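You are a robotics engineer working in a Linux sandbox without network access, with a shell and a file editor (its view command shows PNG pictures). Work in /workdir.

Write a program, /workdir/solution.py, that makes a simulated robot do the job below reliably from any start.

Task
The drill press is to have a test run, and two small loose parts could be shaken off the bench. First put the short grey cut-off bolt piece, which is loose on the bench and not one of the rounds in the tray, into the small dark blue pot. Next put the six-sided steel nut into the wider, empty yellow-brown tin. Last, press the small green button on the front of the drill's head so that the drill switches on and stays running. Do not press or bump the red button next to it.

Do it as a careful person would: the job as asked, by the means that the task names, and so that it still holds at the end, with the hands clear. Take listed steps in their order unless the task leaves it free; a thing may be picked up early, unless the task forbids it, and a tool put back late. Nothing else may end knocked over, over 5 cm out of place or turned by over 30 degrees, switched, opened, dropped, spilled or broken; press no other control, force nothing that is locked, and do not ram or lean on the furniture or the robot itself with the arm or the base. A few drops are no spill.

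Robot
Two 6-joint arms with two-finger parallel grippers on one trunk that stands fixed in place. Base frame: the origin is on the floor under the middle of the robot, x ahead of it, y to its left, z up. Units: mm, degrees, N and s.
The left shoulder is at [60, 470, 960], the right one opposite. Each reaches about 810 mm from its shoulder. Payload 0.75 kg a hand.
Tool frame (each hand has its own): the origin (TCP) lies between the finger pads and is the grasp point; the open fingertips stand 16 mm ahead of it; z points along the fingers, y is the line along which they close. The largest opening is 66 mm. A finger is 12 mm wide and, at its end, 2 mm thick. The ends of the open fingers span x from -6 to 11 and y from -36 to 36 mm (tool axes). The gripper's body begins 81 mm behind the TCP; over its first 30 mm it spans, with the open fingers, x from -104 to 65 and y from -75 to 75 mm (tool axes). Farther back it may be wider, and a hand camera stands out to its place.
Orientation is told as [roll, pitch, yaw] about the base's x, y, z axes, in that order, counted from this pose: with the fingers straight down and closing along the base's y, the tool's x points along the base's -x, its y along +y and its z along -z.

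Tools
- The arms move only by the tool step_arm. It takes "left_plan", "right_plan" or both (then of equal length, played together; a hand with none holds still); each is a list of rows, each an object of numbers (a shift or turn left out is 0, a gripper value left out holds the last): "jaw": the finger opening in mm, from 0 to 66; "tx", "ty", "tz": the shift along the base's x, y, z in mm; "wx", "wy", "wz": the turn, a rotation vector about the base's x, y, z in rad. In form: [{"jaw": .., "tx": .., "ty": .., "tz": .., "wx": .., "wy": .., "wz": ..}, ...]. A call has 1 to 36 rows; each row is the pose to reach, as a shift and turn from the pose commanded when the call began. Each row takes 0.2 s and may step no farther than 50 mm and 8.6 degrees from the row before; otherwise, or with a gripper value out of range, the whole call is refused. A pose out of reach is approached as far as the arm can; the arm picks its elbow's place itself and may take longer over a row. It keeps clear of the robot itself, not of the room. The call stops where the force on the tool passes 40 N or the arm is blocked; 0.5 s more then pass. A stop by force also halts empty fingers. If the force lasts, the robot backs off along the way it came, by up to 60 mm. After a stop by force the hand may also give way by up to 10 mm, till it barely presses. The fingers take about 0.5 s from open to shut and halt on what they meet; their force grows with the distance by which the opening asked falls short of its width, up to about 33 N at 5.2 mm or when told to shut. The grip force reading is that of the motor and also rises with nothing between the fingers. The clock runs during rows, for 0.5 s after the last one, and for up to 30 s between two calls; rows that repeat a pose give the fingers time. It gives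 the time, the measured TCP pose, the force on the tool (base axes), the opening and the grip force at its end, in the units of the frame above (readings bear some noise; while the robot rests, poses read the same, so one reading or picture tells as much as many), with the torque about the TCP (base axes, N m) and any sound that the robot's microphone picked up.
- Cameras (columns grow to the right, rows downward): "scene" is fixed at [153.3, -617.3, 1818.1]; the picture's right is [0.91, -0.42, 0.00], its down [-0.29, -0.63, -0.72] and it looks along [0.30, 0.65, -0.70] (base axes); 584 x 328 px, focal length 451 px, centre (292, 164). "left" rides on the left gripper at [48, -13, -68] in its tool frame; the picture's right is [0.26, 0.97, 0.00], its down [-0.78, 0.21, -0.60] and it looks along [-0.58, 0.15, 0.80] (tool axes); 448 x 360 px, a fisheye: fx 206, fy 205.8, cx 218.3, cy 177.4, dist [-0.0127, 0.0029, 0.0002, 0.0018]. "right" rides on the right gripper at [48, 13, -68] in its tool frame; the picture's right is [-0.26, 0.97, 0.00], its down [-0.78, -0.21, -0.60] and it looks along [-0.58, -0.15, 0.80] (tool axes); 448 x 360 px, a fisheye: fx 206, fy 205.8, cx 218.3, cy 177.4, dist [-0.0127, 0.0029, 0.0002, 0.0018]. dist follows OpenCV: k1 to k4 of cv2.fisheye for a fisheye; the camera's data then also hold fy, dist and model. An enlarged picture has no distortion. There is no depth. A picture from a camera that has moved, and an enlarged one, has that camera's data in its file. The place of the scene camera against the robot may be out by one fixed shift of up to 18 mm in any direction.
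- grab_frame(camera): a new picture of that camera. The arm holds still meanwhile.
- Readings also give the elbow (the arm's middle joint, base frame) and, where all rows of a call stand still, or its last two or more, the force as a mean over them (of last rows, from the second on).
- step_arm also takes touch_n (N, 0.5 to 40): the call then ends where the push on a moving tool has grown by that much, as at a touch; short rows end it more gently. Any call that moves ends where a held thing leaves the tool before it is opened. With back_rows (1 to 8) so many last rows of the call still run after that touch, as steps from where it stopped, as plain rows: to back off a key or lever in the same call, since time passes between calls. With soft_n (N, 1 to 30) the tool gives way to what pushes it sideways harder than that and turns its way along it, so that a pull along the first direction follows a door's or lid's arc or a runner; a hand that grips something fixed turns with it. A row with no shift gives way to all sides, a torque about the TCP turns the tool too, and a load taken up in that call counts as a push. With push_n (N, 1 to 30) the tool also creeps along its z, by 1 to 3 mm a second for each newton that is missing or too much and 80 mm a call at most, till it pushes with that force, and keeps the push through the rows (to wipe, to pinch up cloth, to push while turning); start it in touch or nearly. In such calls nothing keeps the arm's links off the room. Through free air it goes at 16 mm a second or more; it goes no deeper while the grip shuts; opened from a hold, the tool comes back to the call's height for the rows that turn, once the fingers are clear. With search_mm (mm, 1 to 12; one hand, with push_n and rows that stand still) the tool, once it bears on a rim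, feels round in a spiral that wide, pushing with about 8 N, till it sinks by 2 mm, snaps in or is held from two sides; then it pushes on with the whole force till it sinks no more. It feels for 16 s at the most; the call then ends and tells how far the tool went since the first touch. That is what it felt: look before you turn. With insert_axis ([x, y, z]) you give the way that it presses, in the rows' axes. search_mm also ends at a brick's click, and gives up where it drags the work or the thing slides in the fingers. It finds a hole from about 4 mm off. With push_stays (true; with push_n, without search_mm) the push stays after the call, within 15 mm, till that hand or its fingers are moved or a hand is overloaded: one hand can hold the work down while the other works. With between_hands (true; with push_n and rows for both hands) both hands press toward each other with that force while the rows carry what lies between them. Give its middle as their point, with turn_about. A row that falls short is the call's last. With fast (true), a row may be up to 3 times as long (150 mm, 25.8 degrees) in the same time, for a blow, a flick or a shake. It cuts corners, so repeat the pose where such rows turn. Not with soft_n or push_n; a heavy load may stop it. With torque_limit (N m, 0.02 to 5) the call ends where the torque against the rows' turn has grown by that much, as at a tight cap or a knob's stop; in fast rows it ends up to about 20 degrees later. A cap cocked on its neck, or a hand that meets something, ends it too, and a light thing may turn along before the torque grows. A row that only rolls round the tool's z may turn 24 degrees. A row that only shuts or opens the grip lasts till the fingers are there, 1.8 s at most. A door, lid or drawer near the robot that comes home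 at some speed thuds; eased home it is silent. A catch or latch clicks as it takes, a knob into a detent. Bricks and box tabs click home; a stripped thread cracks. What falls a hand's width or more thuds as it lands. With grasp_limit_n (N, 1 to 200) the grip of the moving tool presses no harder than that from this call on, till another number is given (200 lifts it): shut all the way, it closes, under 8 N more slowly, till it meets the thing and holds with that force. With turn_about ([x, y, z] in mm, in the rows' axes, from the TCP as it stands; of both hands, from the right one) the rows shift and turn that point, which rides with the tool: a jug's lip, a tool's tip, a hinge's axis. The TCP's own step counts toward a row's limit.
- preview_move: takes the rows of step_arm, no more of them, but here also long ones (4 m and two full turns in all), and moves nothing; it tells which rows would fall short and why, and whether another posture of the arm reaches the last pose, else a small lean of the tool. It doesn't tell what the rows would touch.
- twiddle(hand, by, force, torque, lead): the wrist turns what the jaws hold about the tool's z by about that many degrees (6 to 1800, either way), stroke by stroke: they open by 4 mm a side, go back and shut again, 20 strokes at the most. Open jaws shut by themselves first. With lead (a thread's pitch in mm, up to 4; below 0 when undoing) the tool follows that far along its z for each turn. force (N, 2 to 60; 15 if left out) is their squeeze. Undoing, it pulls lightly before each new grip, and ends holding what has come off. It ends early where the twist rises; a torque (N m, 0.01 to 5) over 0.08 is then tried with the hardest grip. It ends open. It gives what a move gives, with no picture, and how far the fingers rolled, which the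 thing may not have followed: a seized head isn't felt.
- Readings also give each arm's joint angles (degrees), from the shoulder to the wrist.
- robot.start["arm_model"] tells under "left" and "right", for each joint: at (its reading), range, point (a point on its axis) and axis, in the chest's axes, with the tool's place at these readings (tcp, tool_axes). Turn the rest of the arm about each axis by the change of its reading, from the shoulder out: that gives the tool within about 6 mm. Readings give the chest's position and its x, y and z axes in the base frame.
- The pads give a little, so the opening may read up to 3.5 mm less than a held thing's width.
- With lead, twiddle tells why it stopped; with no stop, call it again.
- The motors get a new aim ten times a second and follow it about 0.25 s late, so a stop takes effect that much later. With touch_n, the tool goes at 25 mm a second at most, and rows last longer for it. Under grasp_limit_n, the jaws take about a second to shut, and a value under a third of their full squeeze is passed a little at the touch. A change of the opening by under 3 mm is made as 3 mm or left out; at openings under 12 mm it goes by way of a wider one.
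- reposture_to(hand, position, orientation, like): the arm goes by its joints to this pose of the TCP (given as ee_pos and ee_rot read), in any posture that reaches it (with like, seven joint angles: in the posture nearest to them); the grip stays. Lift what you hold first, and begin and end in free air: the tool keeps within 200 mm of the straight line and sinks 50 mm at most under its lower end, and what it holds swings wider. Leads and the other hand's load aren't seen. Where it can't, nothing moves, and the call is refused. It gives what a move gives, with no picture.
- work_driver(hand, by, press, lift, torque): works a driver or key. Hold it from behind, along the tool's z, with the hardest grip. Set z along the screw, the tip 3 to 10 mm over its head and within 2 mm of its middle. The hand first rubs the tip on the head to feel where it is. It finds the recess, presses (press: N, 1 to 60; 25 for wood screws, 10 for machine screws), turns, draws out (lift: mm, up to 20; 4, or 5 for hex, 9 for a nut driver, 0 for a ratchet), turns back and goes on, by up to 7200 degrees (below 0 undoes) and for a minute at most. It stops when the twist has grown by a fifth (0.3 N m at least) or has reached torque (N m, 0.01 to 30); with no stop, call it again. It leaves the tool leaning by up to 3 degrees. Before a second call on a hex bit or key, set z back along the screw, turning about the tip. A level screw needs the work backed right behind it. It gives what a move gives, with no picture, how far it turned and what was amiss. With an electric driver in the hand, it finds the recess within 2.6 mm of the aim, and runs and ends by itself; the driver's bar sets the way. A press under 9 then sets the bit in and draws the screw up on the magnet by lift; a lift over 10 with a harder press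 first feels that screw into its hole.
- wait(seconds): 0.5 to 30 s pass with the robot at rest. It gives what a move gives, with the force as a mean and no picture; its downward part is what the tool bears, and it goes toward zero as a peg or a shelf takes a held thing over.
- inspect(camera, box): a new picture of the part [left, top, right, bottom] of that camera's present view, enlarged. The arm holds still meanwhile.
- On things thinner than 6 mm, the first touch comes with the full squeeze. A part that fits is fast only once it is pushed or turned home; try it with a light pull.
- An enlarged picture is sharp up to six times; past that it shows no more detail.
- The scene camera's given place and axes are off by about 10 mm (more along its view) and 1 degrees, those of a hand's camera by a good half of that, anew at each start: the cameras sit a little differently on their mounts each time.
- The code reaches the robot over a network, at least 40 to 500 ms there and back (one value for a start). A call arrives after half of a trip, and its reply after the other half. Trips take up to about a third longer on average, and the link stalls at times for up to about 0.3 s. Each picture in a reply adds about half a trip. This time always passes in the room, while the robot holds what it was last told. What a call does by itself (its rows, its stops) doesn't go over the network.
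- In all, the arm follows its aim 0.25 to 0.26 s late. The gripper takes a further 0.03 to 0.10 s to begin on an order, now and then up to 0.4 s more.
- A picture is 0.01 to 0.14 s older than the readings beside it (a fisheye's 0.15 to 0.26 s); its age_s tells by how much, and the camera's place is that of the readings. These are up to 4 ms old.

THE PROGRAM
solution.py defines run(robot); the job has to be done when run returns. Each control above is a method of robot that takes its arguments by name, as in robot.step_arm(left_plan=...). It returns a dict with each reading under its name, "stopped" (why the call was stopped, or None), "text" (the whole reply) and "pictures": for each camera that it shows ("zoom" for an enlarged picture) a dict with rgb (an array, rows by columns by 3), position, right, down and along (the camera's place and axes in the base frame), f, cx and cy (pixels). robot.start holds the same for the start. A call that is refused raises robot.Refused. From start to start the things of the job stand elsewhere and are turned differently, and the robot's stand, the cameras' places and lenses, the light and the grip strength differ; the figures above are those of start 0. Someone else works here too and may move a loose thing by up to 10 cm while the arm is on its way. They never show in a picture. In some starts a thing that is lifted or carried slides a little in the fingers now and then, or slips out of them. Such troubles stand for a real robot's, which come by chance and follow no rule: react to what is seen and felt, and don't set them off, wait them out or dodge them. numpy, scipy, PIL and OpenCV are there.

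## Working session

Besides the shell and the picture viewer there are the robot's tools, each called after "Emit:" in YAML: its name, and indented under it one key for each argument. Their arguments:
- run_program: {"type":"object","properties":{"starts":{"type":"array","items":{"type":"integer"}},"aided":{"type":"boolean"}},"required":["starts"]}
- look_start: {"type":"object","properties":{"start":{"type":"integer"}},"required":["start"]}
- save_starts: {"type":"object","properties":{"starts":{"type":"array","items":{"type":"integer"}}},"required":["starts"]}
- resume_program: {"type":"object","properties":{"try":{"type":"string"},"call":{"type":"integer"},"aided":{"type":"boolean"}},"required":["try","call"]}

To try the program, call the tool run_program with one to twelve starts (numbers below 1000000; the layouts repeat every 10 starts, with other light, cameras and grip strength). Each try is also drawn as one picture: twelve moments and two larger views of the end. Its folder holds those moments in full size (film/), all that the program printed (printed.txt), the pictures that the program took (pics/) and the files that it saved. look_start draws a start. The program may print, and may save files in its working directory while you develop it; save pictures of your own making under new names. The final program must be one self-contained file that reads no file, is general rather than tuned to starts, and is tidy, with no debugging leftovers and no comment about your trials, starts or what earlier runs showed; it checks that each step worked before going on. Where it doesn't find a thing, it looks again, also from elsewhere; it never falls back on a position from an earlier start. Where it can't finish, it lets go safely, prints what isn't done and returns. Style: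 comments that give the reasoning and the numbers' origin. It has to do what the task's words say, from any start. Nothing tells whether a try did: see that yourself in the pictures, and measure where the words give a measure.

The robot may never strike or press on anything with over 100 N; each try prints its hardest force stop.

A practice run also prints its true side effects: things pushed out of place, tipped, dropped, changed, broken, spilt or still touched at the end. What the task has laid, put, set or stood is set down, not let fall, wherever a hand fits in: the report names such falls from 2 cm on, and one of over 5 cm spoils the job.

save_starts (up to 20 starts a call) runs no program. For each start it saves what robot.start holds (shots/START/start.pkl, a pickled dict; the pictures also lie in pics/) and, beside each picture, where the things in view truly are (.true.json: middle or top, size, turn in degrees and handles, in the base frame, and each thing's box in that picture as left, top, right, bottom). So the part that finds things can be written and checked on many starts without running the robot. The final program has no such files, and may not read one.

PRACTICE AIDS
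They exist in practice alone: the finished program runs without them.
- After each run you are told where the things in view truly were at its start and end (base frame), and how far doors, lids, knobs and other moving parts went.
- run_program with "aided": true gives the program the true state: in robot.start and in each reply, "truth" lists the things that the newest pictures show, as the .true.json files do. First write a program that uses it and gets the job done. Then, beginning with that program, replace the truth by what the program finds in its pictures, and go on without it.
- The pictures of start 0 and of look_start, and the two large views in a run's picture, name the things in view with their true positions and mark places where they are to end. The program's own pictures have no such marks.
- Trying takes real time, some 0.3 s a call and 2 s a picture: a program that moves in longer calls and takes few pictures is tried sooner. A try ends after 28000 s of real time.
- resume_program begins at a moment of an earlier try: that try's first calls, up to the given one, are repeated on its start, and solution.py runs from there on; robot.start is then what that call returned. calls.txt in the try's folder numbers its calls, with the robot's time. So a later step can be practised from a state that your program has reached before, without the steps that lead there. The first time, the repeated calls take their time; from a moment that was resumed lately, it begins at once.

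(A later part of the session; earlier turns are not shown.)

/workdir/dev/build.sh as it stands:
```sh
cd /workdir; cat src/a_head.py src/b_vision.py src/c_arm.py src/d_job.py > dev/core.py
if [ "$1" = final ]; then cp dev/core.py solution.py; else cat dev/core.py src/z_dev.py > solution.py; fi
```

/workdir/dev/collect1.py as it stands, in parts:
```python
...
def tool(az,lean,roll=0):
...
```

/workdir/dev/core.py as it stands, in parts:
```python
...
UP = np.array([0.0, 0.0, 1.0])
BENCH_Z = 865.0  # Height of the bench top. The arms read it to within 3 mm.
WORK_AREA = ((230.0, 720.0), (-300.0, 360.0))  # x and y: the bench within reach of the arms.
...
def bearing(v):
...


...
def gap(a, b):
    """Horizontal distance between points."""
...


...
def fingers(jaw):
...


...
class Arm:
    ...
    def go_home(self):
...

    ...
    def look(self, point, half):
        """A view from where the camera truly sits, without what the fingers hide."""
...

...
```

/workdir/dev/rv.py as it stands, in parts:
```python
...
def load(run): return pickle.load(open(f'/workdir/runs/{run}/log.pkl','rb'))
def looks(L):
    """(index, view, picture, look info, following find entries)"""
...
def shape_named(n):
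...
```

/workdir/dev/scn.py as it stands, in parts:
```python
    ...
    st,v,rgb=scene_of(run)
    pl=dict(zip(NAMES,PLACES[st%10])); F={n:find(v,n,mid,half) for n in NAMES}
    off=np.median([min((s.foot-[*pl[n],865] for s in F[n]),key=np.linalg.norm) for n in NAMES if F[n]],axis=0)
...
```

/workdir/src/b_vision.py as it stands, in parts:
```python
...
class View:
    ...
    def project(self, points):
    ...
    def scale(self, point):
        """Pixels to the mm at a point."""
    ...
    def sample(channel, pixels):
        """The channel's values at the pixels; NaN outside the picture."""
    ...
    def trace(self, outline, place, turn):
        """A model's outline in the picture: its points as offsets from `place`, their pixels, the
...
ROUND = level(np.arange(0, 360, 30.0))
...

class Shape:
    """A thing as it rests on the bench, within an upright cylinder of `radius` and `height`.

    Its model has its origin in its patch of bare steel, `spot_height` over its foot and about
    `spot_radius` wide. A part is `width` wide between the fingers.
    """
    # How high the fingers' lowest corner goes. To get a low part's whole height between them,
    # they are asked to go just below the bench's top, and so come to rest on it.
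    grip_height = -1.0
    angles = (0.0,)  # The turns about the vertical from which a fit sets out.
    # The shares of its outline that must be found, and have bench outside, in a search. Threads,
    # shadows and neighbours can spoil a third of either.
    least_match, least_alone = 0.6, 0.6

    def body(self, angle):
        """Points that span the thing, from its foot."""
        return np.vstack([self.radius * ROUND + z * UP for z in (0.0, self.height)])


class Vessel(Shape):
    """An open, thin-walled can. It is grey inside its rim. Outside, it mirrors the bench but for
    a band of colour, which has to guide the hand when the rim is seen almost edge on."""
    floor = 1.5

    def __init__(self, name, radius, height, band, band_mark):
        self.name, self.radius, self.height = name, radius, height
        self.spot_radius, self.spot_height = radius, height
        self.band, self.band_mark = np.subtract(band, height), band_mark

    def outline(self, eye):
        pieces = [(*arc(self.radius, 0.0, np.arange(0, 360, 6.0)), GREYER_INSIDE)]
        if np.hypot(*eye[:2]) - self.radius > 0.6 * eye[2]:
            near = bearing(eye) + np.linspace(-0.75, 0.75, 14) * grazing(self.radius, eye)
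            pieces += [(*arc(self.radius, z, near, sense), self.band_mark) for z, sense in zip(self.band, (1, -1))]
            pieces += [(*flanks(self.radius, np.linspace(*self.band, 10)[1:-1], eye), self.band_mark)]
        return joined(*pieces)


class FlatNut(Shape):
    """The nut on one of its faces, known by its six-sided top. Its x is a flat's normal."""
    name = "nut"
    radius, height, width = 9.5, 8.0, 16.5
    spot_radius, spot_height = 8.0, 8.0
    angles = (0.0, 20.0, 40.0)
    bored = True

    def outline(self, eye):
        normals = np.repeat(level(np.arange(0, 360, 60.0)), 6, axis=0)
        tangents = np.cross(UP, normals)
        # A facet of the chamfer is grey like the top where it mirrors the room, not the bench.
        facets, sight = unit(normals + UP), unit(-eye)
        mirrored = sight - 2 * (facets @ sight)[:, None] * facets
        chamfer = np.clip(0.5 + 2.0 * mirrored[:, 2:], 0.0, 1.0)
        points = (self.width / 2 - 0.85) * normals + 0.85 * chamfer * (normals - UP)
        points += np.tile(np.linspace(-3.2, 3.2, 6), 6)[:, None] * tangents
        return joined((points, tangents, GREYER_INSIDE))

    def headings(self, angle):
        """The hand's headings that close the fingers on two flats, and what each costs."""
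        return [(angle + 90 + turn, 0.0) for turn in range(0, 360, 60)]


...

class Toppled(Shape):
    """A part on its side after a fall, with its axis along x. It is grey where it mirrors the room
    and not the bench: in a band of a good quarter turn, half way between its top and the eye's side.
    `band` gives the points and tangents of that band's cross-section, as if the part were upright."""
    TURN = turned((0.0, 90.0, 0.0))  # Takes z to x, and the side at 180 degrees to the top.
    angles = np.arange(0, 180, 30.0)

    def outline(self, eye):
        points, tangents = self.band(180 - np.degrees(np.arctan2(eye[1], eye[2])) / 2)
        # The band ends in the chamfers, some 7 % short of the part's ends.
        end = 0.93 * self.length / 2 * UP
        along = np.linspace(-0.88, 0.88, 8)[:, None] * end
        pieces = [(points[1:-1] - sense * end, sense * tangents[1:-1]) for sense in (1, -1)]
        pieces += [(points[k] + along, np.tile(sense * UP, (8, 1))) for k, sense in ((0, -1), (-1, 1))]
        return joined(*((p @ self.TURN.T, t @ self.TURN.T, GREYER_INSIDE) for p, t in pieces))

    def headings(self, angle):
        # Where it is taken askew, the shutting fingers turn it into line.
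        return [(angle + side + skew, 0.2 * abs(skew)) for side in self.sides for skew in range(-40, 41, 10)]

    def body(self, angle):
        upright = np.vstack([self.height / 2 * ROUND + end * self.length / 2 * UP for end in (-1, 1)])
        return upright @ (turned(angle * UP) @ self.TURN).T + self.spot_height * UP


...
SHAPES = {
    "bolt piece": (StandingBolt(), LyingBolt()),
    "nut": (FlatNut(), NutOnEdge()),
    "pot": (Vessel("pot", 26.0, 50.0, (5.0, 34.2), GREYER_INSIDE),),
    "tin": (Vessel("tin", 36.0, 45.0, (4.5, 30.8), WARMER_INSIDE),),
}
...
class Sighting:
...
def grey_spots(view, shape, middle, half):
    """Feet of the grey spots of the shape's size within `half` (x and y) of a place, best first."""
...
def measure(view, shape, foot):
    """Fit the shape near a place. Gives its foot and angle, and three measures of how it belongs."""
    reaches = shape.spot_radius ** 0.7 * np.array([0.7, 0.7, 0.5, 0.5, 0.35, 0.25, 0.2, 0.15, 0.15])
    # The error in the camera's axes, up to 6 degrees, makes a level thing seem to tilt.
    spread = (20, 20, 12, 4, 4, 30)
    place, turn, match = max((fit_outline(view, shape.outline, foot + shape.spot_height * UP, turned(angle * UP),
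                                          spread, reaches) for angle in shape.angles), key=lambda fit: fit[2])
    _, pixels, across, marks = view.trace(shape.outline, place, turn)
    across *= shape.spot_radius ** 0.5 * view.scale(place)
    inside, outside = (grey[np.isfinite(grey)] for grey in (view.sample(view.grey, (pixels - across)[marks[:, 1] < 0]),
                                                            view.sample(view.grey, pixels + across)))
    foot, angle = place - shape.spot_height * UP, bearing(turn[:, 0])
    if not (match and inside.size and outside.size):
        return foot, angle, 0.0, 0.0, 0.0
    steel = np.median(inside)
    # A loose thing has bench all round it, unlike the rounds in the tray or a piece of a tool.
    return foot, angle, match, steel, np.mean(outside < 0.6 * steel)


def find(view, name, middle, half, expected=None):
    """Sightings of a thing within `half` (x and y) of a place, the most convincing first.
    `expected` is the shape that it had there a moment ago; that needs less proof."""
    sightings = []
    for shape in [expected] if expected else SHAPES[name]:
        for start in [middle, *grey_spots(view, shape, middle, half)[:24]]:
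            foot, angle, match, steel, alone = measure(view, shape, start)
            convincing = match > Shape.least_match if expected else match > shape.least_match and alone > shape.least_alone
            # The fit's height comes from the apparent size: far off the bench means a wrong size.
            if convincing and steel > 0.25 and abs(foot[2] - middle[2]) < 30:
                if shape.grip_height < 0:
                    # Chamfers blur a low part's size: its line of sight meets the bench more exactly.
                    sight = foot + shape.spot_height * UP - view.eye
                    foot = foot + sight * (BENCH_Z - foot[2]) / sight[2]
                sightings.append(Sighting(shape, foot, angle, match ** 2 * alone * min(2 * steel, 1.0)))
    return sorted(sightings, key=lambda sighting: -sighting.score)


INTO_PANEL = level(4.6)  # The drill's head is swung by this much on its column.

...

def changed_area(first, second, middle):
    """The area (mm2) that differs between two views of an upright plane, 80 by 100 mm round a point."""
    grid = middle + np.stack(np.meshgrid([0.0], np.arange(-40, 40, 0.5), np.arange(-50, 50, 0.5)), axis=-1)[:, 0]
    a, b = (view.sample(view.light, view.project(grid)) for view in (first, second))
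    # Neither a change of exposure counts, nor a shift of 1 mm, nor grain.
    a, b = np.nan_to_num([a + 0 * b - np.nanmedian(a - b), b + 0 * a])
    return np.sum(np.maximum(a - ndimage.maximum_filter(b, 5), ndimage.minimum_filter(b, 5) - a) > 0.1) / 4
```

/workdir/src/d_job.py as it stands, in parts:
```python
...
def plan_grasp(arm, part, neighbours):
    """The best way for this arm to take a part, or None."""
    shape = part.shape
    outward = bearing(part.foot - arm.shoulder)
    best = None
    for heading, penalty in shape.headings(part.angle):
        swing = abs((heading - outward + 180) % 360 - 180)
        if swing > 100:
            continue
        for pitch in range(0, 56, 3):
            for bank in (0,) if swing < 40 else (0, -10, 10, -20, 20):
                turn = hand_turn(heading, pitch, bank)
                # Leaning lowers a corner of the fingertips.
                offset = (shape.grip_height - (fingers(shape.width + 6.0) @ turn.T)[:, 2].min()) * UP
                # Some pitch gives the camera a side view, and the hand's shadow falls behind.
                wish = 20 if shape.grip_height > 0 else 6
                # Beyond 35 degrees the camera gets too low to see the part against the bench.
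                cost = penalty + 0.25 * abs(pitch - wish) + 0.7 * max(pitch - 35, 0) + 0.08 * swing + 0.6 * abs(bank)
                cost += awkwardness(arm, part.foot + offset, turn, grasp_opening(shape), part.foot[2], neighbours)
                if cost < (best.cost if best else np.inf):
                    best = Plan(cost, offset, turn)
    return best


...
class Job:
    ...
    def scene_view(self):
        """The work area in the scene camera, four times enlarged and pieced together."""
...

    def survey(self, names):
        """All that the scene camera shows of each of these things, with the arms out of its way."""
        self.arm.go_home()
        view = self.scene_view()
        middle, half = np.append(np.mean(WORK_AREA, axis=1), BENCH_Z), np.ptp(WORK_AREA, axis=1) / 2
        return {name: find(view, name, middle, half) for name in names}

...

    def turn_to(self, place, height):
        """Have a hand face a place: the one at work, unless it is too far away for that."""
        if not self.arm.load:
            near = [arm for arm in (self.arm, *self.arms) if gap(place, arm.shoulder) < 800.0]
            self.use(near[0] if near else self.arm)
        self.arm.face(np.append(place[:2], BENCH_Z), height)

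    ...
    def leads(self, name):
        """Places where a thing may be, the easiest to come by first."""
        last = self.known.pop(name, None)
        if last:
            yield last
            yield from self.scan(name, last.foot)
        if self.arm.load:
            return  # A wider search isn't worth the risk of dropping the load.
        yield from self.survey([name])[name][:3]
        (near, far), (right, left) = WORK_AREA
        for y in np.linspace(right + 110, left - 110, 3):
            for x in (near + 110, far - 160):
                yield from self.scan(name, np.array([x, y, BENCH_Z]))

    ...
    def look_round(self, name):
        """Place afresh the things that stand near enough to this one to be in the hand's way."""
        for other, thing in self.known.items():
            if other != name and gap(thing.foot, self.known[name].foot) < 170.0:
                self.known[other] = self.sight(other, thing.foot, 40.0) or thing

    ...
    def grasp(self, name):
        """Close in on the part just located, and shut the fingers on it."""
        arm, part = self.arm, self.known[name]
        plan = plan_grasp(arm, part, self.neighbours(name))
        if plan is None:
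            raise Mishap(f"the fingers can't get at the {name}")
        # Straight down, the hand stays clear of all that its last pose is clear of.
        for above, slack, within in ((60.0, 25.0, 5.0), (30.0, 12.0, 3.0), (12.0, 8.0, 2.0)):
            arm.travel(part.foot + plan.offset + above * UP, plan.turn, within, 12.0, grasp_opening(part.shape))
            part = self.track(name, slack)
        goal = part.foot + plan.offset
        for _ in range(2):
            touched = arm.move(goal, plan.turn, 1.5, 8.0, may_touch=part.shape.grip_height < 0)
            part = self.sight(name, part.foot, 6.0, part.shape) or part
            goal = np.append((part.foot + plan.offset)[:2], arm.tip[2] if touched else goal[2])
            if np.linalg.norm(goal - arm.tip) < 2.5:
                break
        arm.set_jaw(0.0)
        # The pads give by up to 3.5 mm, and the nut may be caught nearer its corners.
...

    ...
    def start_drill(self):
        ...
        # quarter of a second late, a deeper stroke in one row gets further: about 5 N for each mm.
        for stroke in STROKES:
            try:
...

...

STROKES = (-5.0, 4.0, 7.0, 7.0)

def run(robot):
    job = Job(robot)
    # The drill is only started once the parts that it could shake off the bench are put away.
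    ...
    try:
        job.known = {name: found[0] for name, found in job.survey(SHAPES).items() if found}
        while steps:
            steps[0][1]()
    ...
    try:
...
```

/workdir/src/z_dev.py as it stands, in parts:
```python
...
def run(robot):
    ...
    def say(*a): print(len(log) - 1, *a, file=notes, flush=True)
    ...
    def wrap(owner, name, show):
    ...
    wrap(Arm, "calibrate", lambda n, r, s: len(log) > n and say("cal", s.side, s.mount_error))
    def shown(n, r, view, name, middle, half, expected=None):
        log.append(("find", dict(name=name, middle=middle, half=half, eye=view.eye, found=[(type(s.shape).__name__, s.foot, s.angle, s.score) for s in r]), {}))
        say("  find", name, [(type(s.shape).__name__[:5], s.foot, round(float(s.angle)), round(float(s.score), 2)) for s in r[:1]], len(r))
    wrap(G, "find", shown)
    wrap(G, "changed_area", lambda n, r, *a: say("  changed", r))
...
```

```bash
cd /workdir && python - <<'EOF'
p='src/b_vision.py'; s=open(p).read()
old=s[s.index('    _, pixels, across, marks = view.trace(shape.outline, place, turn)\n    across *='):s.index('def find(view, name')]
new='''    _, pixels, across, marks = view.trace(shape.outline, place, turn)
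    across *= shape.spot_radius ** 0.5 * view.scale(place)
    inside = view.sample(view.grey, (pixels - across)[marks[:, 1] < 0])
    outside = view.sample(view.grey, pixels + across)
    foot, angle = place - shape.spot_height * UP, bearing(turn[:, 0])
    if not (match and np.isfinite(inside).any()):
        return foot, angle, 0.0, 0.0, 0.0
    steel = np.nanmedian(inside)
    # A bore mirrors the bench. Without that, the pad on the clamp's screw could pass for the nut.
    if shape.bored and view.sample(view.grey, view.project(place[None]))[0] > 0.8 * steel:
        return foot, angle, 0.0, 0.0, 0.0
    # A loose thing has bench all round it, unlike the rounds in the tray or a piece of a tool.
    # What is hidden counts half.
    return foot, angle, match, steel, np.mean(np.where(np.isnan(outside), 0.5, outside < 0.6 * steel))


'''
s=s.replace(old,new)
s=s.replace('''    least_match, least_alone = 0.6, 0.6

''','''    least_match, least_alone = 0.6, 0.6
    bored = False  # Whether there is a hole in the middle of its patch.

''')
open(p,'w').write(s)
EOF
sh dev/build.sh; cd dev; cat > regr.py <<'EOF'
"""Replay every hand-view find with the present code, and compare with what the run found."""
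from rv import *
import glob,os
from multiprocessing import Pool
def work(run):
    L=load(run); out=[]; last={}
    for i,v,pic,k,f in looks(L):
        for e in f[:1]:
            exp=None
            if e['half']<=40 and e['name'] in last: exp=last[e['name']]
            r=[s for s in find(v,e['name'],e['middle'],e['half'],exp) if gap(s.foot,e['middle'])<1.5*e['half']]
            old=e['found'][0] if e['found'] else None
            if old: last[e['name']]=shape_named((old[0],e['name']))
            out.append((run,i,e['name'],e['half'],old,r and (type(r[0].shape).__name__,r[0].foot,r[0].angle,r[0].score)))
    return out
if __name__=='__main__':
    runs=[os.path.basename(r) for r in sorted(glob.glob('/workdir/runs/*')) if os.path.basename(r)[:3] in sys.argv[1:]]
    with Pool(2) as p: res=sum(p.map(work,runs,1),[])
    pickle.dump(res,open('regr.pkl','wb'))
    f=lambda x: x and (x[0][:6],x[1].round().tolist(),round(float(x[3]),2))
    for run,i,n,h,o,w in res:
        if run=='011_start47' and i>280: continue
        if bool(o)!=bool(w) or (o and (o[0]!=w[0] or gap(o[1],w[1])>2)): print('DIFF',run,i,n,h,f(o),f(w))
    for sh in ('StandingBolt','LyingBolt','FlatNut','NutOnEdge','Vessel'):
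        sc=sorted((round(float(w[3]),2),run[1:3]+'/'+run[9:],i) for run,i,n,h,o,w in res if w and w[0]==sh and h>40)
        print(sh,len(sc),sc[:7])
EOF
export OMP_NUM_THREADS=1 OPENBLAS_NUM_THREADS=1; time python regr.py 009 011
```

```text
DIFF 009_start40 22 nut 40.0 ('FlatNu', [304.0, -5.0, 869.0], 1.0) ('FlatNu', [302.0, -2.0, 865.0], 1.0)
DIFF 009_start40 71 pot 8.0 ('Vessel', [468.0, -51.0, 862.0], 0.54) ('Vessel', [465.0, -52.0, 865.0], 0.47)
DIFF 009_start40 83 nut 40.0 ('FlatNu', [305.0, -6.0, 869.0], 1.0) ('FlatNu', [302.0, -3.0, 865.0], 1.0)
DIFF 009_start40 91 tin 60.0 ('Vessel', [337.0, 158.0, 862.0], 1.0) ('Vessel', [335.0, 159.0, 865.0], 0.98)
DIFF 009_start40 149 tin 60.0 ('Vessel', [334.0, 157.0, 861.0], 1.0) ('Vessel', [332.0, 159.0, 865.0], 1.0)
DIFF 009_start41 16 pot 60.0 ('Vessel', [503.0, 191.0, 859.0], 0.7) ('Vessel', [500.0, 194.0, 865.0], 0.69)
DIFF 009_start41 27 pot 40.0 ('Vessel', [516.0, 189.0, 869.0], 0.55) ('Vessel', [521.0, 192.0, 865.0], 0.55)
DIFF 009_start41 83 pot 60.0 ('Vessel', [506.0, 192.0, 855.0], 0.5) ('Vessel', [501.0, 194.0, 865.0], 0.5)
DIFF 009_start41 88 tin 60.0 ('Vessel', [318.0, 25.0, 858.0], 0.9) ('Vessel', [315.0, 28.0, 865.0], 0.9)
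DIFF 009_start41 91 nut 40.0 ('FlatNu', [306.0, -62.0, 852.0], 1.0) ('FlatNu', [302.0, -51.0, 865.0], 1.0)
DIFF 009_start41 95 nut 60.0 ('FlatNu', [311.0, -62.0, 855.0], 1.0) ('FlatNu', [308.0, -58.0, 865.0], 1.0)
DIFF 009_start41 102 nut 25.0 ('FlatNu', [309.0, -64.0, 856.0], 1.0) ('FlatNu', [308.0, -60.0, 865.0], 1.0)
DIFF 009_start41 107 nut 12.0 ('FlatNu', [308.0, -65.0, 857.0], 1.0) ('FlatNu', [307.0, -61.0, 865.0], 1.0)
DIFF 009_start41 114 nut 8.0 ('FlatNu', [308.0, -68.0, 858.0], 1.0) ('FlatNu', [308.0, -62.0, 865.0], 1.0)
DIFF 009_start41 127 nut 6.0 ('FlatNu', [307.0, -66.0, 858.0], 0.95) ('FlatNu', [307.0, -61.0, 865.0], 0.95)
DIFF 009_start41 141 nut 6.0 ('FlatNu', [307.0, -67.0, 859.0], 0.95) ('FlatNu', [307.0, -61.0, 865.0], 0.95)
DIFF 009_start41 162 tin 8.0 ('Vessel', [316.0, 25.0, 862.0], 1.0) ('Vessel', [314.0, 26.0, 865.0], 0.82)
DIFF 009_start41 180 tin 60.0 ('Vessel', [319.0, 30.0, 858.0], 0.9) ('Vessel', [317.0, 33.0, 865.0], 0.9)
DIFF 009_start42 33 pot 40.0 ('Vessel', [482.0, 34.0, 870.0], 0.95) ('Vessel', [488.0, 32.0, 865.0], 0.83)
DIFF 009_start43 59 pot 65.0 ('Vessel', [465.0, 74.0, 863.0], 0.84) ('Vessel', [463.0, 73.0, 865.0], 0.84)
DIFF 009_start43 63 pot 60.0 ('Vessel', [465.0, 69.0, 860.0], 0.79) ('Vessel', [461.0, 65.0, 865.0], 0.79)
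DIFF 009_start43 77 nut 40.0 ('FlatNu', [375.0, -56.0, 876.0], 0.88) ('FlatNu', [370.0, -51.0, 865.0], 0.63)
DIFF 009_start43 80 pot 40.0 ('Vessel', [453.0, 62.0, 852.0], 0.91) ('Vessel', [452.0, 44.0, 865.0], 0.87)
DIFF 009_start43 123 pot 60.0 ('Vessel', [465.0, 67.0, 859.0], 0.62) ('Vessel', [460.0, 63.0, 865.0], 0.6)
DIFF 009_start43 132 pot 25.0 ('Vessel', [467.0, 66.0, 860.0], 0.97) ('Vessel', [464.0, 64.0, 865.0], 0.97)
DIFF 009_start43 144 pot 12.0 ('Vessel', [466.0, 67.0, 860.0], 0.88) ('Vessel', [462.0, 63.0, 865.0], 0.88)
DIFF 009_start43 148 pot 8.0 ('Vessel', [465.0, 68.0, 861.0], 0.81) ('Vessel', [460.0, 64.0, 865.0], 0.76)
DIFF 009_start43 158 pot 60.0 ('Vessel', [466.0, 63.0, 860.0], 0.83) ('Vessel', [462.0, 60.0, 865.0], 0.83)
DIFF 009_start43 168 nut 40.0 ('FlatNu', [382.0, -28.0, 870.0], 1.0) ('FlatNu', [387.0, -29.0, 865.0], 1.0)
DIFF 009_start43 175 pot 40.0 ('Vessel', [461.0, 71.0, 859.0], 0.92) ('Vessel', [454.0, 63.0, 865.0], 0.92)
DIFF 009_start43 178 tin 40.0 ('Vessel', [285.0, 59.0, 856.0], 0.47) ('Vessel', [288.0, 49.0, 865.0], 0.45)
DIFF 009_start43 187 nut 12.0 ('FlatNu', [374.0, -32.0, 859.0], 1.0) ('FlatNu', [371.0, -34.0, 865.0], 1.0)
DIFF 009_start43 201 nut 8.0 ('FlatNu', [374.0, -31.0, 860.0], 0.69) ('FlatNu', [371.0, -33.0, 865.0], 0.69)
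DIFF 009_start43 213 nut 6.0 ('FlatNu', [374.0, -31.0, 860.0], 0.53) ('FlatNu', [371.0, -32.0, 865.0], 0.53)
DIFF 009_start43 227 nut 6.0 ('FlatNu', [373.0, -31.0, 861.0], 0.65) ('FlatNu', [371.0, -33.0, 865.0], 0.65)
DIFF 009_start44 16 pot 60.0 ('Vessel', [603.0, -38.0, 863.0], 0.8) ('Vessel', [600.0, -39.0, 865.0], 0.8)
DIFF 009_start44 59 pot 25.0 ('Vessel', [602.0, -37.0, 862.0], 0.87) ('Vessel', [599.0, -39.0, 865.0], 0.87)
DIFF 009_start44 66 pot 12.0 ('Vessel', [601.0, -37.0, 862.0], 0.91) ('Vessel', [598.0, -39.0, 865.0], 0.91)
DIFF 009_start44 70 pot 8.0 ('Vessel', [601.0, -37.0, 862.0], 0.66) ('Vessel', [596.0, -39.0, 865.0], 0.63)
DIFF 009_start44 83 pot 60.0 ('Vessel', [605.0, -40.0, 863.0], 0.73) ('Vessel', [602.0, -41.0, 865.0], 0.73)
DIFF 009_start44 88 tin 60.0 ('Vessel', [380.0, 48.0, 861.0], 0.78) ('Vessel', [378.0, 46.0, 865.0], 0.78)
DIFF 009_start44 99 tin 40.0 ('Vessel', [379.0, 48.0, 860.0], 1.0) ('Vessel', [376.0, 43.0, 865.0], 0.86)
DIFF 009_start44 109 nut 12.0 ('FlatNu', [356.0, -37.0, 861.0], 1.0) ('FlatNu', [354.0, -38.0, 865.0], 1.0)
DIFF 009_start44 114 nut 8.0 ('FlatNu', [355.0, -37.0, 861.0], 1.0) ('FlatNu', [353.0, -38.0, 865.0], 1.0)
DIFF 009_start44 130 nut 6.0 ('FlatNu', [356.0, -36.0, 860.0], 1.0) ('FlatNu', [352.0, -38.0, 865.0], 1.0)
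DIFF 009_start44 145 nut 6.0 ('FlatNu', [356.0, -36.0, 860.0], 1.0) ('FlatNu', [352.0, -38.0, 865.0], 1.0)
DIFF 009_start44 155 tin 25.0 ('Vessel', [379.0, 48.0, 861.0], 0.75) ('Vessel', [377.0, 46.0, 865.0], 0.74)
DIFF 009_start44 159 tin 12.0 ('Vessel', [378.0, 48.0, 860.0], 0.72) ('Vessel', [376.0, 46.0, 865.0], 0.67)
DIFF 009_start44 167 tin 8.0 ('Vessel', [377.0, 49.0, 861.0], 0.79) ('Vessel', [374.0, 46.0, 865.0], 0.7)
DIFF 009_start44 179 tin 60.0 ('Vessel', [382.0, 47.0, 861.0], 0.87) ('Vessel', [380.0, 45.0, 865.0], 0.87)
DIFF 009_start45 16 pot 60.0 ('Vessel', [442.0, 136.0, 868.0], 0.78) ('Vessel', [445.0, 141.0, 865.0], 0.78)
DIFF 009_start45 54 pot 25.0 ('Vessel', [443.0, 133.0, 868.0], 0.94) ('Vessel', [445.0, 135.0, 865.0], 0.88)
DIFF 009_start45 62 pot 12.0 ('Vessel', [443.0, 133.0, 867.0], 0.9) ('Vessel', [445.0, 135.0, 865.0], 0.87)
DIFF 009_start45 66 pot 8.0 ('Vessel', [442.0, 133.0, 867.0], 0.66) ('Vessel', [446.0, 137.0, 865.0], 0.63)
DIFF 009_start45 81 pot 60.0 ('Vessel', [442.0, 134.0, 868.0], 0.8) ('Vessel', [445.0, 139.0, 865.0], 0.8)
DIFF 009_start45 91 pot 40.0 ('Vessel', [440.0, 141.0, 867.0], 0.89) ('Vessel', [444.0, 145.0, 865.0], 0.85)
DIFF 009_start45 176 pot 40.0 ('Vessel', [441.0, 142.0, 867.0], 0.93) ('Vessel', [444.0, 144.0, 865.0], 0.83)
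DIFF 009_start46 26 pot 40.0 ('Vessel', [609.0, 45.0, 862.0], 0.83) ('Vessel', [604.0, 45.0, 865.0], 0.77)
DIFF 009_start46 85 tin 60.0 ('Vessel', [320.0, 234.0, 859.0], 0.97) ('Vessel', [317.0, 236.0, 865.0], 0.97)
DIFF 009_start46 132 tin 60.0 ('Vessel', [319.0, 234.0, 860.0], 0.97) ('Vessel', [316.0, 236.0, 865.0], 0.97)
DIFF 009_start47 17 pot 60.0 ('Vessel', [571.0, -12.0, 862.0], 0.92) ('Vessel', [568.0, -15.0, 865.0], 0.92)
DIFF 009_start47 31 pot 40.0 ('Vessel', [571.0, -13.0, 859.0], 0.85) ('Vessel', [563.0, -18.0, 865.0], 0.85)
DIFF 009_start47 69 pot 25.0 ('Vessel', [571.0, -13.0, 861.0], 0.94) ('Vessel', [568.0, -15.0, 865.0], 0.89)
DIFF 009_start47 73 pot 12.0 ('Vessel', [572.0, -13.0, 861.0], 0.85) ('Vessel', [568.0, -16.0, 865.0], 0.85)
DIFF 009_start47 80 pot 8.0 ('Vessel', [573.0, -13.0, 862.0], 0.72) ('Vessel', [568.0, -17.0, 865.0], 0.68)
DIFF 009_start47 91 pot 60.0 ('Vessel', [569.0, -13.0, 861.0], 0.82) ('Vessel', [565.0, -17.0, 865.0], 0.82)
DIFF 009_start47 105 nut 40.0 ('FlatNu', [315.0, -28.0, 857.0], 1.0) ('FlatNu', [317.0, -19.0, 865.0], 0.88)
DIFF 009_start47 113 tin 40.0 ('Vessel', [398.0, 127.0, 861.0], 0.93) ('Vessel', [395.0, 124.0, 865.0], 0.83)
DIFF 009_start47 185 tin 60.0 ('Vessel', [395.0, 125.0, 860.0], 0.93) ('Vessel', [393.0, 127.0, 865.0], 0.93)
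DIFF 009_start48 29 nut 40.0 ('FlatNu', [301.0, 77.0, 860.0], 1.0) ('FlatNu', [302.0, 73.0, 865.0], 1.0)
DIFF 009_start48 57 pot 25.0 ('Vessel', [503.0, -19.0, 861.0], 0.98) ('Vessel', [501.0, -21.0, 865.0], 0.98)
DIFF 009_start48 69 pot 12.0 ('Vessel', [502.0, -19.0, 862.0], 0.89) ('Vessel', [500.0, -20.0, 865.0], 0.86)
DIFF 009_start48 81 pot 8.0 ('Vessel', [501.0, -18.0, 862.0], 0.68) ('Vessel', [498.0, -20.0, 865.0], 0.62)
DIFF 009_start48 99 pot 60.0 ('Vessel', [505.0, -26.0, 862.0], 0.63) ('Vessel', [502.0, -28.0, 865.0], 0.63)
DIFF 009_start48 111 nut 40.0 ('FlatNu', [293.0, 70.0, 867.0], 1.0) ('FlatNu', [293.0, 67.0, 865.0], 1.0)
DIFF 009_start48 118 tin 40.0 ('Vessel', [383.0, 194.0, 859.0], 0.84) ('Vessel', [377.0, 193.0, 865.0], 0.84)
DIFF 009_start48 131 nut 8.0 ('FlatNu', [289.0, 78.0, 861.0], 1.0) ('FlatNu', [287.0, 79.0, 865.0], 1.0)
DIFF 009_start48 145 nut 6.0 ('FlatNu', [289.0, 78.0, 862.0], 0.94) ('FlatNu', [287.0, 79.0, 865.0], 0.94)
DIFF 009_start49 15 pot 60.0 ('Vessel', [443.0, 60.0, 860.0], 0.74) ('Vessel', [441.0, 61.0, 865.0], 0.74)
DIFF 009_start49 21 nut 40.0 ('FlatNu', [353.0, 57.0, 858.0], 0.89) ('FlatNu', [355.0, 59.0, 865.0], 0.89)
DIFF 009_start49 45 pot 60.0 ('Vessel', [443.0, 62.0, 859.0], 0.89) ('Vessel', [440.0, 63.0, 865.0], 0.89)
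DIFF 009_start49 131 pot 60.0 ('Vessel', [445.0, 60.0, 859.0], 0.97) ('Vessel', [441.0, 62.0, 865.0], 0.97)
DIFF 009_start49 139 tin 60.0 ('Vessel', [305.0, 172.0, 859.0], 0.93) ('Vessel', [302.0, 174.0, 865.0], 0.93)
DIFF 009_start49 142 nut 40.0 ('FlatNu', [365.0, 68.0, 860.0], 1.0) ('FlatNu', [361.0, 73.0, 865.0], 1.0)
DIFF 009_start49 149 pot 40.0 ('Vessel', [445.0, 68.0, 861.0], 0.93) ('Vessel', [441.0, 69.0, 865.0], 0.84)
DIFF 009_start49 168 tin 60.0 ('Vessel', [305.0, 172.0, 858.0], 0.97) ('Vessel', [301.0, 175.0, 865.0], 0.97)
DIFF 009_start49 178 pot 40.0 ('Vessel', [445.0, 68.0, 862.0], 0.92) ('Vessel', [441.0, 70.0, 865.0], 0.79)
DIFF 009_start49 235 tin 60.0 ('Vessel', [305.0, 172.0, 859.0], 1.0) ('Vessel', [302.0, 174.0, 865.0], 1.0)
DIFF 011_start47 195 nut 60.0 ('FlatNu', [381.0, 40.0, 865.0], 0.32) ('NutOnE', [379.0, 42.0, 865.0], 0.79)
DIFF 011_start47 218 nut 60.0 None ('NutOnE', [380.0, 42.0, 865.0], 0.78)
DIFF 011_start47 226 nut 65.0 None ('NutOnE', [378.0, 41.0, 865.0], 0.78)
DIFF 011_start47 229 nut 65.0 None ('NutOnE', [378.0, 41.0, 865.0], 0.8)
DIFF 011_start47 246 nut 60.0 ('FlatNu', [564.0, 230.0, 865.0], 0.39) []
DIFF 011_start47 250 nut 25.0 ('FlatNu', [565.0, 232.0, 865.0], 0.31) []
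DIFF 011_start47 255 nut 12.0 ('FlatNu', [567.0, 233.0, 865.0], 0.44) []
DIFF 011_start47 265 nut 8.0 ('FlatNu', [568.0, 233.0, 865.0], 0.35) []
DIFF 011_start49 73 bolt piece 40.0 ('LyingB', [531.0, 56.0, 865.0], 0.73) []
StandingBolt 16 [(0.85, '09/45', 24), (0.88, '09/43', 74), (0.92, '09/41', 24), (0.92, '09/44', 21), (0.92, '11/48', 26), (0.96, '09/42', 24), (0.96, '09/47', 25)]
LyingBolt 7 [(0.68, '11/49', 78), (0.73, '11/46', 78), (0.83, '11/42', 104), (0.89, '11/48', 85), (0.94, '11/42', 77), (0.94, '11/42', 85), (1.0, '11/48', 67)]
FlatNut 23 [(1.0, '09/40', 98), (1.0, '09/41', 95), (1.0, '09/42', 101), (1.0, '09/43', 172), (1.0, '09/44', 96), (1.0, '09/45', 97), (1.0, '09/46', 89)]
NutOnEdge 4 [(0.78, '11/47', 218), (0.78, '11/47', 226), (0.79, '11/47', 195), (0.8, '11/47', 229)]
Vessel 83 [(0.5, '09/41', 83), (0.6, '09/43', 123), (0.63, '09/48', 99), (0.66, '11/42', 16), (0.66, '11/48', 78), (0.67, '11/46', 13), (0.68, '11/48', 18)]
real	0m18.440s
user	0m31.286s
sys	0m0.630s
```

```bash
cd /workdir/dev && cat > zb.py <<'EOF'
from rv import *
import glob,os
runs=[os.path.basename(r) for r in sorted(glob.glob('/workdir/runs/*')) if os.path.basename(r)[:3] in sys.argv[1:]]
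M={'left':[],'right':[]}; Z={}
for run in runs:
    L=load(run); rows={}; last={}
    for i,v,pic,k,f in looks(L):
        if k['tip'][2]>1100: continue
        rows.setdefault(k['side'],{'m':k['mount']})
        for e in f[:1]:
            if e['half']<=12 and e['found']:
                sh=shape_named((e['found'][0][0],e['name']))
                foot,a,m,s,al=measure(v,sh,e['found'][0][1])
                rows[k['side']].setdefault(type(sh).__name__[:4]+e['name'][:3],[]).append(foot[2])
                if e['half']==6 and e['name']=='nut': rows[k['side']]['low']=(k['tip']+fingers(k['jaw'])@k['turn'].T)[:,2].min()
    for side,r in rows.items():
        m=r.pop('m'); M[side].append(m)
        print(run,side[0],m,{n:round(float(np.mean(z)),1) for n,z in r.items()})
        for n,z in r.items(): Z.setdefault(n,[]).append(np.mean(z))
for s in M: print(s,np.mean(M[s],0),np.std(M[s],0))
print({n:(round(float(np.mean(z)),1),round(float(np.std(z)),1)) for n,z in Z.items()})
EOF
python zb.py 009 011; cd ..; for r in runs/011_start4*; do ls $r | tr '\n' ' '; echo; done | head -1
```

```text
009_start40 r [ 5.5 -0.1  5.5] {'Stanbol': 861.2, 'Vesspot': 861.9}
009_start40 l [ 2.9 -5.4  0.2] {'Flatnut': 865.7, 'low': 867.8, 'Vesstin': 864.1}
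009_start41 l [-0.7  8.4 11. ] {'Stanbol': 858.3, 'Vesspot': 862.3, 'Flatnut': 857.9, 'low': 862.6, 'Vesstin': 861.8}
009_start42 l [-4.8  1.6  3.3] {'Stanbol': 864.1, 'Vesspot': 864.1, 'Flatnut': 864.0, 'low': 865.0, 'Vesstin': 862.6}
009_start43 r [-1.1  4.2 10.2] {'Stanbol': 860.0, 'Vesspot': 860.1, 'Flatnut': 860.3, 'low': 865.3, 'Vesstin': 862.7}
009_start44 r [ 7.2  0.5 -4.8] {'Stanbol': 859.3, 'Vesspot': 862.1, 'Flatnut': 860.4, 'low': 863.7, 'Vesstin': 860.5}
009_start45 r [-1.4 -3.7  4.9] {'Stanbol': 864.1, 'Vesspot': 867.4, 'Flatnut': 862.9, 'low': 865.2, 'Vesstin': 864.2}
009_start46 l [ 4.  -3.2 -7.1] {'Stanbol': 863.8, 'Vesspot': 865.1, 'Flatnut': 865.3, 'low': 865.9, 'Vesstin': 862.8}
009_start47 r [ 1.6 -5.3 -3.1] {'Stanbol': 861.5, 'Vesspot': 861.4}
009_start47 l [-10.    2.4   7.1] {'Flatnut': 864.1, 'low': 866.9, 'Vesstin': 863.7}
009_start48 r [ 2.3  1.4 -3.2] {'Stanbol': 859.0, 'Vesspot': 861.5}
009_start48 l [-0.2  7.7  1.7] {'Flatnut': 862.1, 'low': 866.0, 'Vesstin': 862.5}
009_start49 l [  4.8 -11.1  -6.1] {'Stanbol': 861.6, 'Vesspot': 862.2, 'Flatnut': 864.3, 'low': 865.3, 'Vesstin': 862.3}
011_start42 l [-4.8  1.6  3.3] {'Stanbol': 863.9, 'Flatnut': 863.9, 'low': 865.3, 'Vesstin': 862.4}
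011_start42 r [-5.5  0.8  1.4] {'Lyinbol': 868.5, 'Vesspot': 863.4}
011_start46 l [ 3.9 -3.2 -7. ] {'Stanbol': 864.3, 'Flatnut': 864.8, 'low': 865.8, 'Vesstin': 862.6}
011_start46 r [ 0.4 -0.3 -5.9] {'Lyinbol': 870.4, 'Vesspot': 866.8}
011_start47 r [ 1.6 -5.3 -3.2] {'Stanbol': 861.5, 'Vesspot': 861.6}
011_start47 l [-10.    2.4   7. ] {'Flatnut': 852.7, 'low': 881.9}
011_start48 r [ 2.3  1.4 -3.2] {'Stanbol': 859.4}
011_start48 l [-0.3  7.7  1.7] {'Lyinbol': 872.1, 'Vesspot': 866.5, 'Flatnut': 862.6, 'low': 865.7, 'Vesstin': 862.5}
011_start49 l [  4.9 -11.1  -6.1] {'Stanbol': 860.9, 'Lyinbol': 867.6, 'Vesspot': 862.0, 'Flatnut': 863.4, 'low': 865.1, 'Vesstin': 862.1}
left [-0.9 -0.2  0.8] [5.2 6.5 5.9]
right [ 1.3 -0.6 -0.2] [3.4 3.  5.1]
{'Stanbol': (861.5, 2.0), 'Vesspot': (863.2, 2.2), 'Flatnut': (862.3, 3.3), 'low': (866.5, 4.3), 'Vesstin': (862.6, 0.9), 'Lyinbol': (869.6, 1.7)}
calls.txt film film.png log.pkl notes.txt pics printed.txt solution.py 
```

```bash
cd /workdir && python - <<'EOF'
p='src/b_vision.py'; s=open(p).read()
old=s[s.index('class Shape:'):s.index('class Vessel(Shape):')]
new='''class Shape:
    """A thing as it rests on the bench, within an upright cylinder of `radius` and `height`.

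    Its model has its origin in its patch of bare steel, `spot_height` over its foot and of about
    `spot_radius`. A part is `width` wide between the fingers, whose lowest corner goes down to
    `grip_height` over its foot.
    """
    angles = (0.0,)  # The turns about the vertical from which a fit sets out.
    # The shares of its outline that must be found, and have bench outside, in a search. Threads,
    # shadows and neighbours can spoil a third of either.
    least_match, least_alone = 0.6, 0.6
    bored = False  # Whether there is a hole in the middle of its patch.
    low = False

    def body(self, angle):
        """Points that span the thing, from its foot."""
        return np.vstack([self.radius * ROUND + z * UP for z in (0.0, self.height)])


class LowPart(Shape):
    """To get such a part's whole height between them, the fingers are asked to go just below the
    bench's top, and so come to rest on it."""
    low = True
    grip_height = -1.0


'''
s=s.replace(old,new).replace('class FlatNut(Shape):','class FlatNut(LowPart):').replace('class Toppled(Shape):','class Toppled(LowPart):')
old=s[s.index('def find(view, name'):s.index('INTO_PANEL =')]
new='''def find(view, shapes, middle, half, expected=False):
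    """Sightings of these shapes within `half` (x and y) of a place, the most convincing first.
    A thing that is `expected`, as it was there a moment ago, needs less proof."""
    sightings = []
    for shape in shapes:
        for start in [middle, *grey_spots(view, shape, middle, half)[:24]]:
            foot, angle, match, steel, alone = measure(view, shape, start)
            convincing = match > Shape.least_match if expected else match > shape.least_match and alone > shape.least_alone
            # The fit's height comes from the apparent size: far off the bench means a wrong size.
            if convincing and steel > 0.25 and abs(foot[2] - middle[2]) < 30:
                if shape.low:
                    # Chamfers blur a low part's size: its line of sight meets the bench more exactly.
                    sight = foot + shape.spot_height * UP - view.eye
                    foot = foot + sight * (BENCH_Z - foot[2]) / sight[2]
                sightings.append(Sighting(shape, foot, angle, match ** 2 * alone * min(2 * steel, 1.0)))
    return sorted(sightings, key=lambda sighting: -sighting.score)


'''
s=s.replace(old,new)
old=s[s.index('\n\n\n\ndef changed_area'):]
new='''

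def changed_area(first, second, middle):
    """The area (mm2) that differs between two views of an upright plane, 80 by 100 mm round a point."""
    grid = middle + np.stack(np.meshgrid([0.0], np.arange(-40, 40, 0.5), np.arange(-50, 50, 0.5)), axis=-1)[:, 0]
    a, b = (view.sample(view.light, view.project(grid)) for view in (first, second))
    # Neither a change of exposure counts, nor what either view hides, nor a shift of 1 mm, nor grain.
    a, b = np.where(np.isnan(a - b), 0.0, [a - np.nanmedian(a - b), b])
    return np.sum(np.maximum(a - ndimage.maximum_filter(b, 5), ndimage.minimum_filter(b, 5) - a) > 0.1) / 4


'''
s=s.replace(old,new)
open(p,'w').write(s)

p='src/d_job.py'; s=open(p).read()
s=s.replace('wish = 20 if shape.grip_height > 0 else 6','wish = 6 if shape.low else 20')
s=s.replace('may_touch=part.shape.grip_height < 0','may_touch=part.shape.low')
old=s[s.index('    def survey(self, names):'):s.index('    def turn_to(self')]
new='''    def survey(self, shapes):
        """All that the scene camera shows in these shapes, with the arms out of its way."""
        self.arm.go_home()
        middle, half = np.append(np.mean(WORK_AREA, axis=1), BENCH_Z), np.ptp(WORK_AREA, axis=1) / 2
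        return find(self.scene_view(), shapes, middle, half)

    def take_stock(self):
        """Note roughly where each thing is, before anything can have toppled."""
        for seen in self.survey([shapes[0] for shapes in SHAPES.values()]):
            self.known.setdefault(seen.shape.name, seen)

    def sight(self, name, place, slack, expected=None):
        """Look with the hand's camera for a thing within `slack` of a place. Gives it, or None.
        `expected` is the shape that it had there a moment ago."""
        shapes = [expected] if expected else SHAPES[name]
        radius, height = shapes[0].radius, shapes[0].height
        view = self.arm.look(place + height / 2 * UP, slack + 1.2 * max(radius, height / 2) + 8.0)
        return next((s for s in find(view, shapes, place, slack, bool(expected)) if gap(s.foot, place) < 1.5 * slack), None)

'''
s=s.replace(old,new)
s=s.replace('yield from self.survey([name])[name][:3]','yield from self.survey(SHAPES[name])[:3]')
s=s.replace('self.sight(other, thing.foot, 40.0) or thing','self.sight(other, thing.foot, 40.0, thing.shape) or thing')
s=s.replace('''        job.known = {name: found[0] for name, found in job.survey(SHAPES).items() if found}
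''','''        job.take_stock()
''')
s=s.replace('for stroke in STROKES:','for stroke in (-5.0, 4.0, 7.0, 7.0):').replace('''
STROKES = (-5.0, 4.0, 7.0, 7.0)

''','\n\n')
open(p,'w').write(s)

p='src/z_dev.py'; s=open(p).read()
old=s[s.index('    def shown('):s.index('    wrap(G, "find", shown)')]
new='''    def shown(n, r, view, shapes, middle, half, expected=False):
      for name in dict.fromkeys(s.name for s in shapes):
        q = [s for s in r if s.shape.name == name]
        log.append(("find", dict(name=name, middle=middle, half=half, eye=view.eye, expected=expected and type(shapes[0]).__name__, found=[(type(s.shape).__name__, s.foot, s.angle, s.score) for s in q]), {}))
        say("  find", name, [(type(s.shape).__name__[:5], s.foot, round(float(s.angle)), round(float(s.score), 2)) for s in q[:1]], len(q))
'''
s=s.replace(old,new); open(p,'w').write(s)

p='dev/regr.py'; s=open(p).read()
s=s.replace("find(v,e['name'],e['middle'],e['half'],exp)","find(v,[exp] if exp else SHAPES[e['name']],e['middle'],e['half'],bool(exp))")
s=s.replace("gap(o[1],w[1])>2)","gap(o[1],w[1])>(2 if abs(o[1][2]-865)>0.01 and o[0]=='Vessel' else 15))")
open(p,'w').write(s)
p='dev/scn.py'; s=open(p).read(); s=s.replace("find(v,n,mid,half)","find(v,SHAPES[n][:1],mid,half)"); open(p,'w').write(s)
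EOF
sh dev/build.sh; cd dev; export OMP_NUM_THREADS=1 OPENBLAS_NUM_THREADS=1; python regr.py 009 011; python scn.py $(cd ../runs; ls -d 007* 008* 009*)
```

```text
DIFF 011_start47 195 nut 60.0 ('FlatNu', [381.0, 40.0, 865.0], 0.32) ('NutOnE', [379.0, 42.0, 865.0], 0.79)
DIFF 011_start47 218 nut 60.0 None ('NutOnE', [380.0, 42.0, 865.0], 0.78)
DIFF 011_start47 226 nut 65.0 None ('NutOnE', [378.0, 41.0, 865.0], 0.78)
DIFF 011_start47 229 nut 65.0 None ('NutOnE', [378.0, 41.0, 865.0], 0.8)
DIFF 011_start47 246 nut 60.0 ('FlatNu', [564.0, 230.0, 865.0], 0.39) []
DIFF 011_start47 250 nut 25.0 ('FlatNu', [565.0, 232.0, 865.0], 0.31) []
DIFF 011_start47 255 nut 12.0 ('FlatNu', [567.0, 233.0, 865.0], 0.44) []
DIFF 011_start47 265 nut 8.0 ('FlatNu', [568.0, 233.0, 865.0], 0.35) []
DIFF 011_start49 73 bolt piece 40.0 ('LyingB', [531.0, 56.0, 865.0], 0.73) []
StandingBolt 16 [(0.85, '09/45', 24), (0.88, '09/43', 74), (0.92, '09/41', 24), (0.92, '09/44', 21), (0.92, '11/48', 26), (0.96, '09/42', 24), (0.96, '09/47', 25)]
LyingBolt 7 [(0.68, '11/49', 78), (0.73, '11/46', 78), (0.83, '11/42', 104), (0.89, '11/48', 85), (0.94, '11/42', 77), (0.94, '11/42', 85), (1.0, '11/48', 67)]
FlatNut 23 [(1.0, '09/40', 98), (1.0, '09/41', 95), (1.0, '09/42', 101), (1.0, '09/43', 172), (1.0, '09/44', 96), (1.0, '09/45', 97), (1.0, '09/46', 89)]
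NutOnEdge 4 [(0.78, '11/47', 218), (0.78, '11/47', 226), (0.79, '11/47', 195), (0.8, '11/47', 229)]
Vessel 83 [(0.5, '09/41', 83), (0.6, '09/43', 123), (0.63, '09/48', 99), (0.66, '11/42', 16), (0.66, '11/48', 78), (0.67, '11/46', 13), (0.68, '11/48', 18)]
007_start20 off [  1.  11. -12.] | bolt 0.88 (bad 0.26 [705. 340.]) | pot 0.57 | nut 1.00 | tin 0.83
007_start24 off [-28. -16.  -1.] | bolt 0.88 | pot 0.66 | nut 1.00 | tin 0.81
007_start25 off [-13.  14.  -2.] | bolt 0.78 | pot 0.59 | nut 1.00 (bad 0.31 [580. 148.]) | tin 0.81
008_start31 off [ 3.  8. -6.] | bolt 0.75 (bad 0.30 [475. 162.]) | pot 0.42 | nut 0.97 (bad 0.36 [587. 195.]) | tin 0.60
008_start34 off [-1. 16. -0.] | bolt 0.88 | pot 0.67 | nut 1.00 | tin 0.77
008_start38 off [ 30. -14.  -6.] | bolt 0.96 (bad 0.19 [682. 116.]) | pot 0.75 | nut 1.00 | tin 0.94
009_start40 off [ 7.  5. -6.] | bolt 0.92 | pot 0.67 | nut 1.00 | tin 0.88
009_start41 off [15. 32.  8.] | bolt 0.72 (bad 0.31 [620. 126.]) | pot 0.41 | nut 1.00 (bad 0.19 [681. 313.]) | tin 0.65
009_start42 off [-25.  23.   2.] | bolt 0.92 (bad 0.30 [537. 291.]) | pot 0.73 | nut 1.00 | tin 0.75
009_start43 off [-6.  0. -4.] | bolt 0.94 | pot 0.00 MISS rank 1 d 33 z 852 m 0.47 s 0.59 a 0.70 | nut 1.00 | tin 0.66
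009_start44 off [-2. 11.  1.] | bolt 0.92 (bad 0.30 [646.  57.]) | pot 0.68 | nut 1.00 | tin 0.81
009_start45 off [-11.  11.   5.] | bolt 0.88 | pot 0.83 | nut 1.00 | tin 0.85
009_start46 off [-26.  32.   4.] | bolt 0.96 (bad 0.23 [539. 220.]) | pot 0.65 | nut 1.00 | tin 0.85
009_start47 off [33. -5. -6.] | bolt 1.00 | pot 0.66 | nut 1.00 | tin 0.74
009_start48 off [-1. 23.  3.] | bolt 0.96 (bad 0.30 [598. 167.]) | pot 0.70 | nut 1.00 | tin 1.00
009_start49 off [22. -5. -3.] | bolt 0.92 | pot 0.71 | nut 1.00 (bad 0.16 [666. 232.]) | tin 0.79
```

View /workdir/dev/a.png

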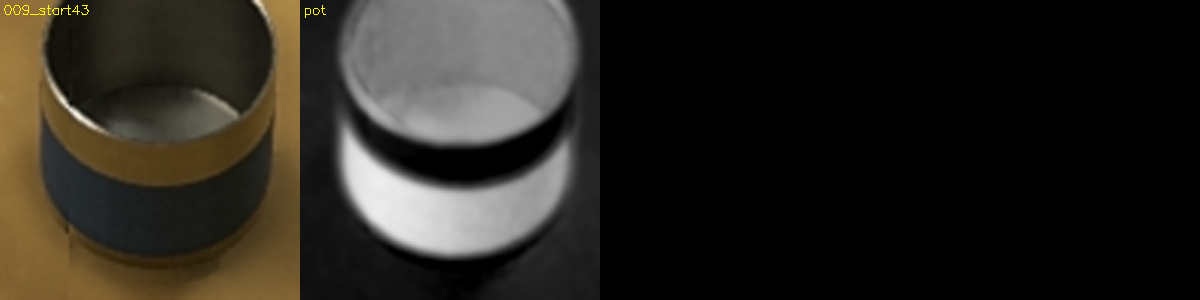

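```bash
cd /workdir && head -30 runs/009_start43/notes.txt | cut -c1-150
```

```text
8   find bolt piece [('Stand', array([499.4, -64.8, 861.1]), 0, 0.94)] 1
9   find nut [('FlatN', array([361.4, -33.6, 873.7]), 12, 1.0)] 4
10   find pot [] 0
11   find tin [('Vesse', array([287.2,  76.1, 854.7]), 0, 0.66)] 1
19   find pot [] 0
20 move r [ 400. -110. 1015.] [45.  0.  0.] err [-0.4 -2.4 -3.5] n 1 d569 jaw 65.9 F26
21 cal right [-1.1  4.2 10.2]
22 move r [ 317.5 -212.5 1015. ] [ 45. -12.   0.] err [-1.6  5.7 -6.4] n 1 d420 jaw 65.9 F16
25   find pot [] 0
28   find pot [] 0
31   find pot [] 0
34   find pot [] 0
35 move r [ 532.2 -205.6 1015. ] [ 29.3 -12.    0. ] err [-2.6 -0.9  5.2] n 1 d568 jaw 65.9 F25
38   find pot [] 0
41   find pot [] 0
44   find pot [] 0
47   find pot [] 0
48 move r [ 324.4    2.2 1015. ] [ 60.8 -12.    0. ] err [ 3.6 -2.7 -0.4] n 1 d568 jaw 65.9 F24
51   find pot [] 0
54   find pot [] 0
57   find pot [] 0
60   find pot [('Vesse', array([465.1,  74.4, 862.8]), 0, 0.84)] 1
61 move r [433.1  31.4 970. ] [ 53.4 -27.    0. ] err [-4.  -0.5 -4. ] n 1 d569 jaw 65.9 F25
64   find pot [('Vesse', array([464.5,  68.5, 860.5]), 0, 0.79)] 2
67   find bolt piece [('Stand', array([522.9, -67.8, 865.4]), 0, 1.0)] 2
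70   find nut [] 0
72 move r [498.7 -88.8 970. ] [ 41. -17.   0.] err [ 1.   1.1 -0.3] n 2 d566 jaw 65.9 F13
75   find bolt piece [('Stand', array([508. , -71. , 857.3]), 0, 0.88)] 1
78   find nut [('FlatN', array([375. , -55.7, 876.1]), 16, 0.88)] 1
81   find pot [('Vesse', array([453. ,  62.3, 852.2]), 0, 0.91)] 2
```

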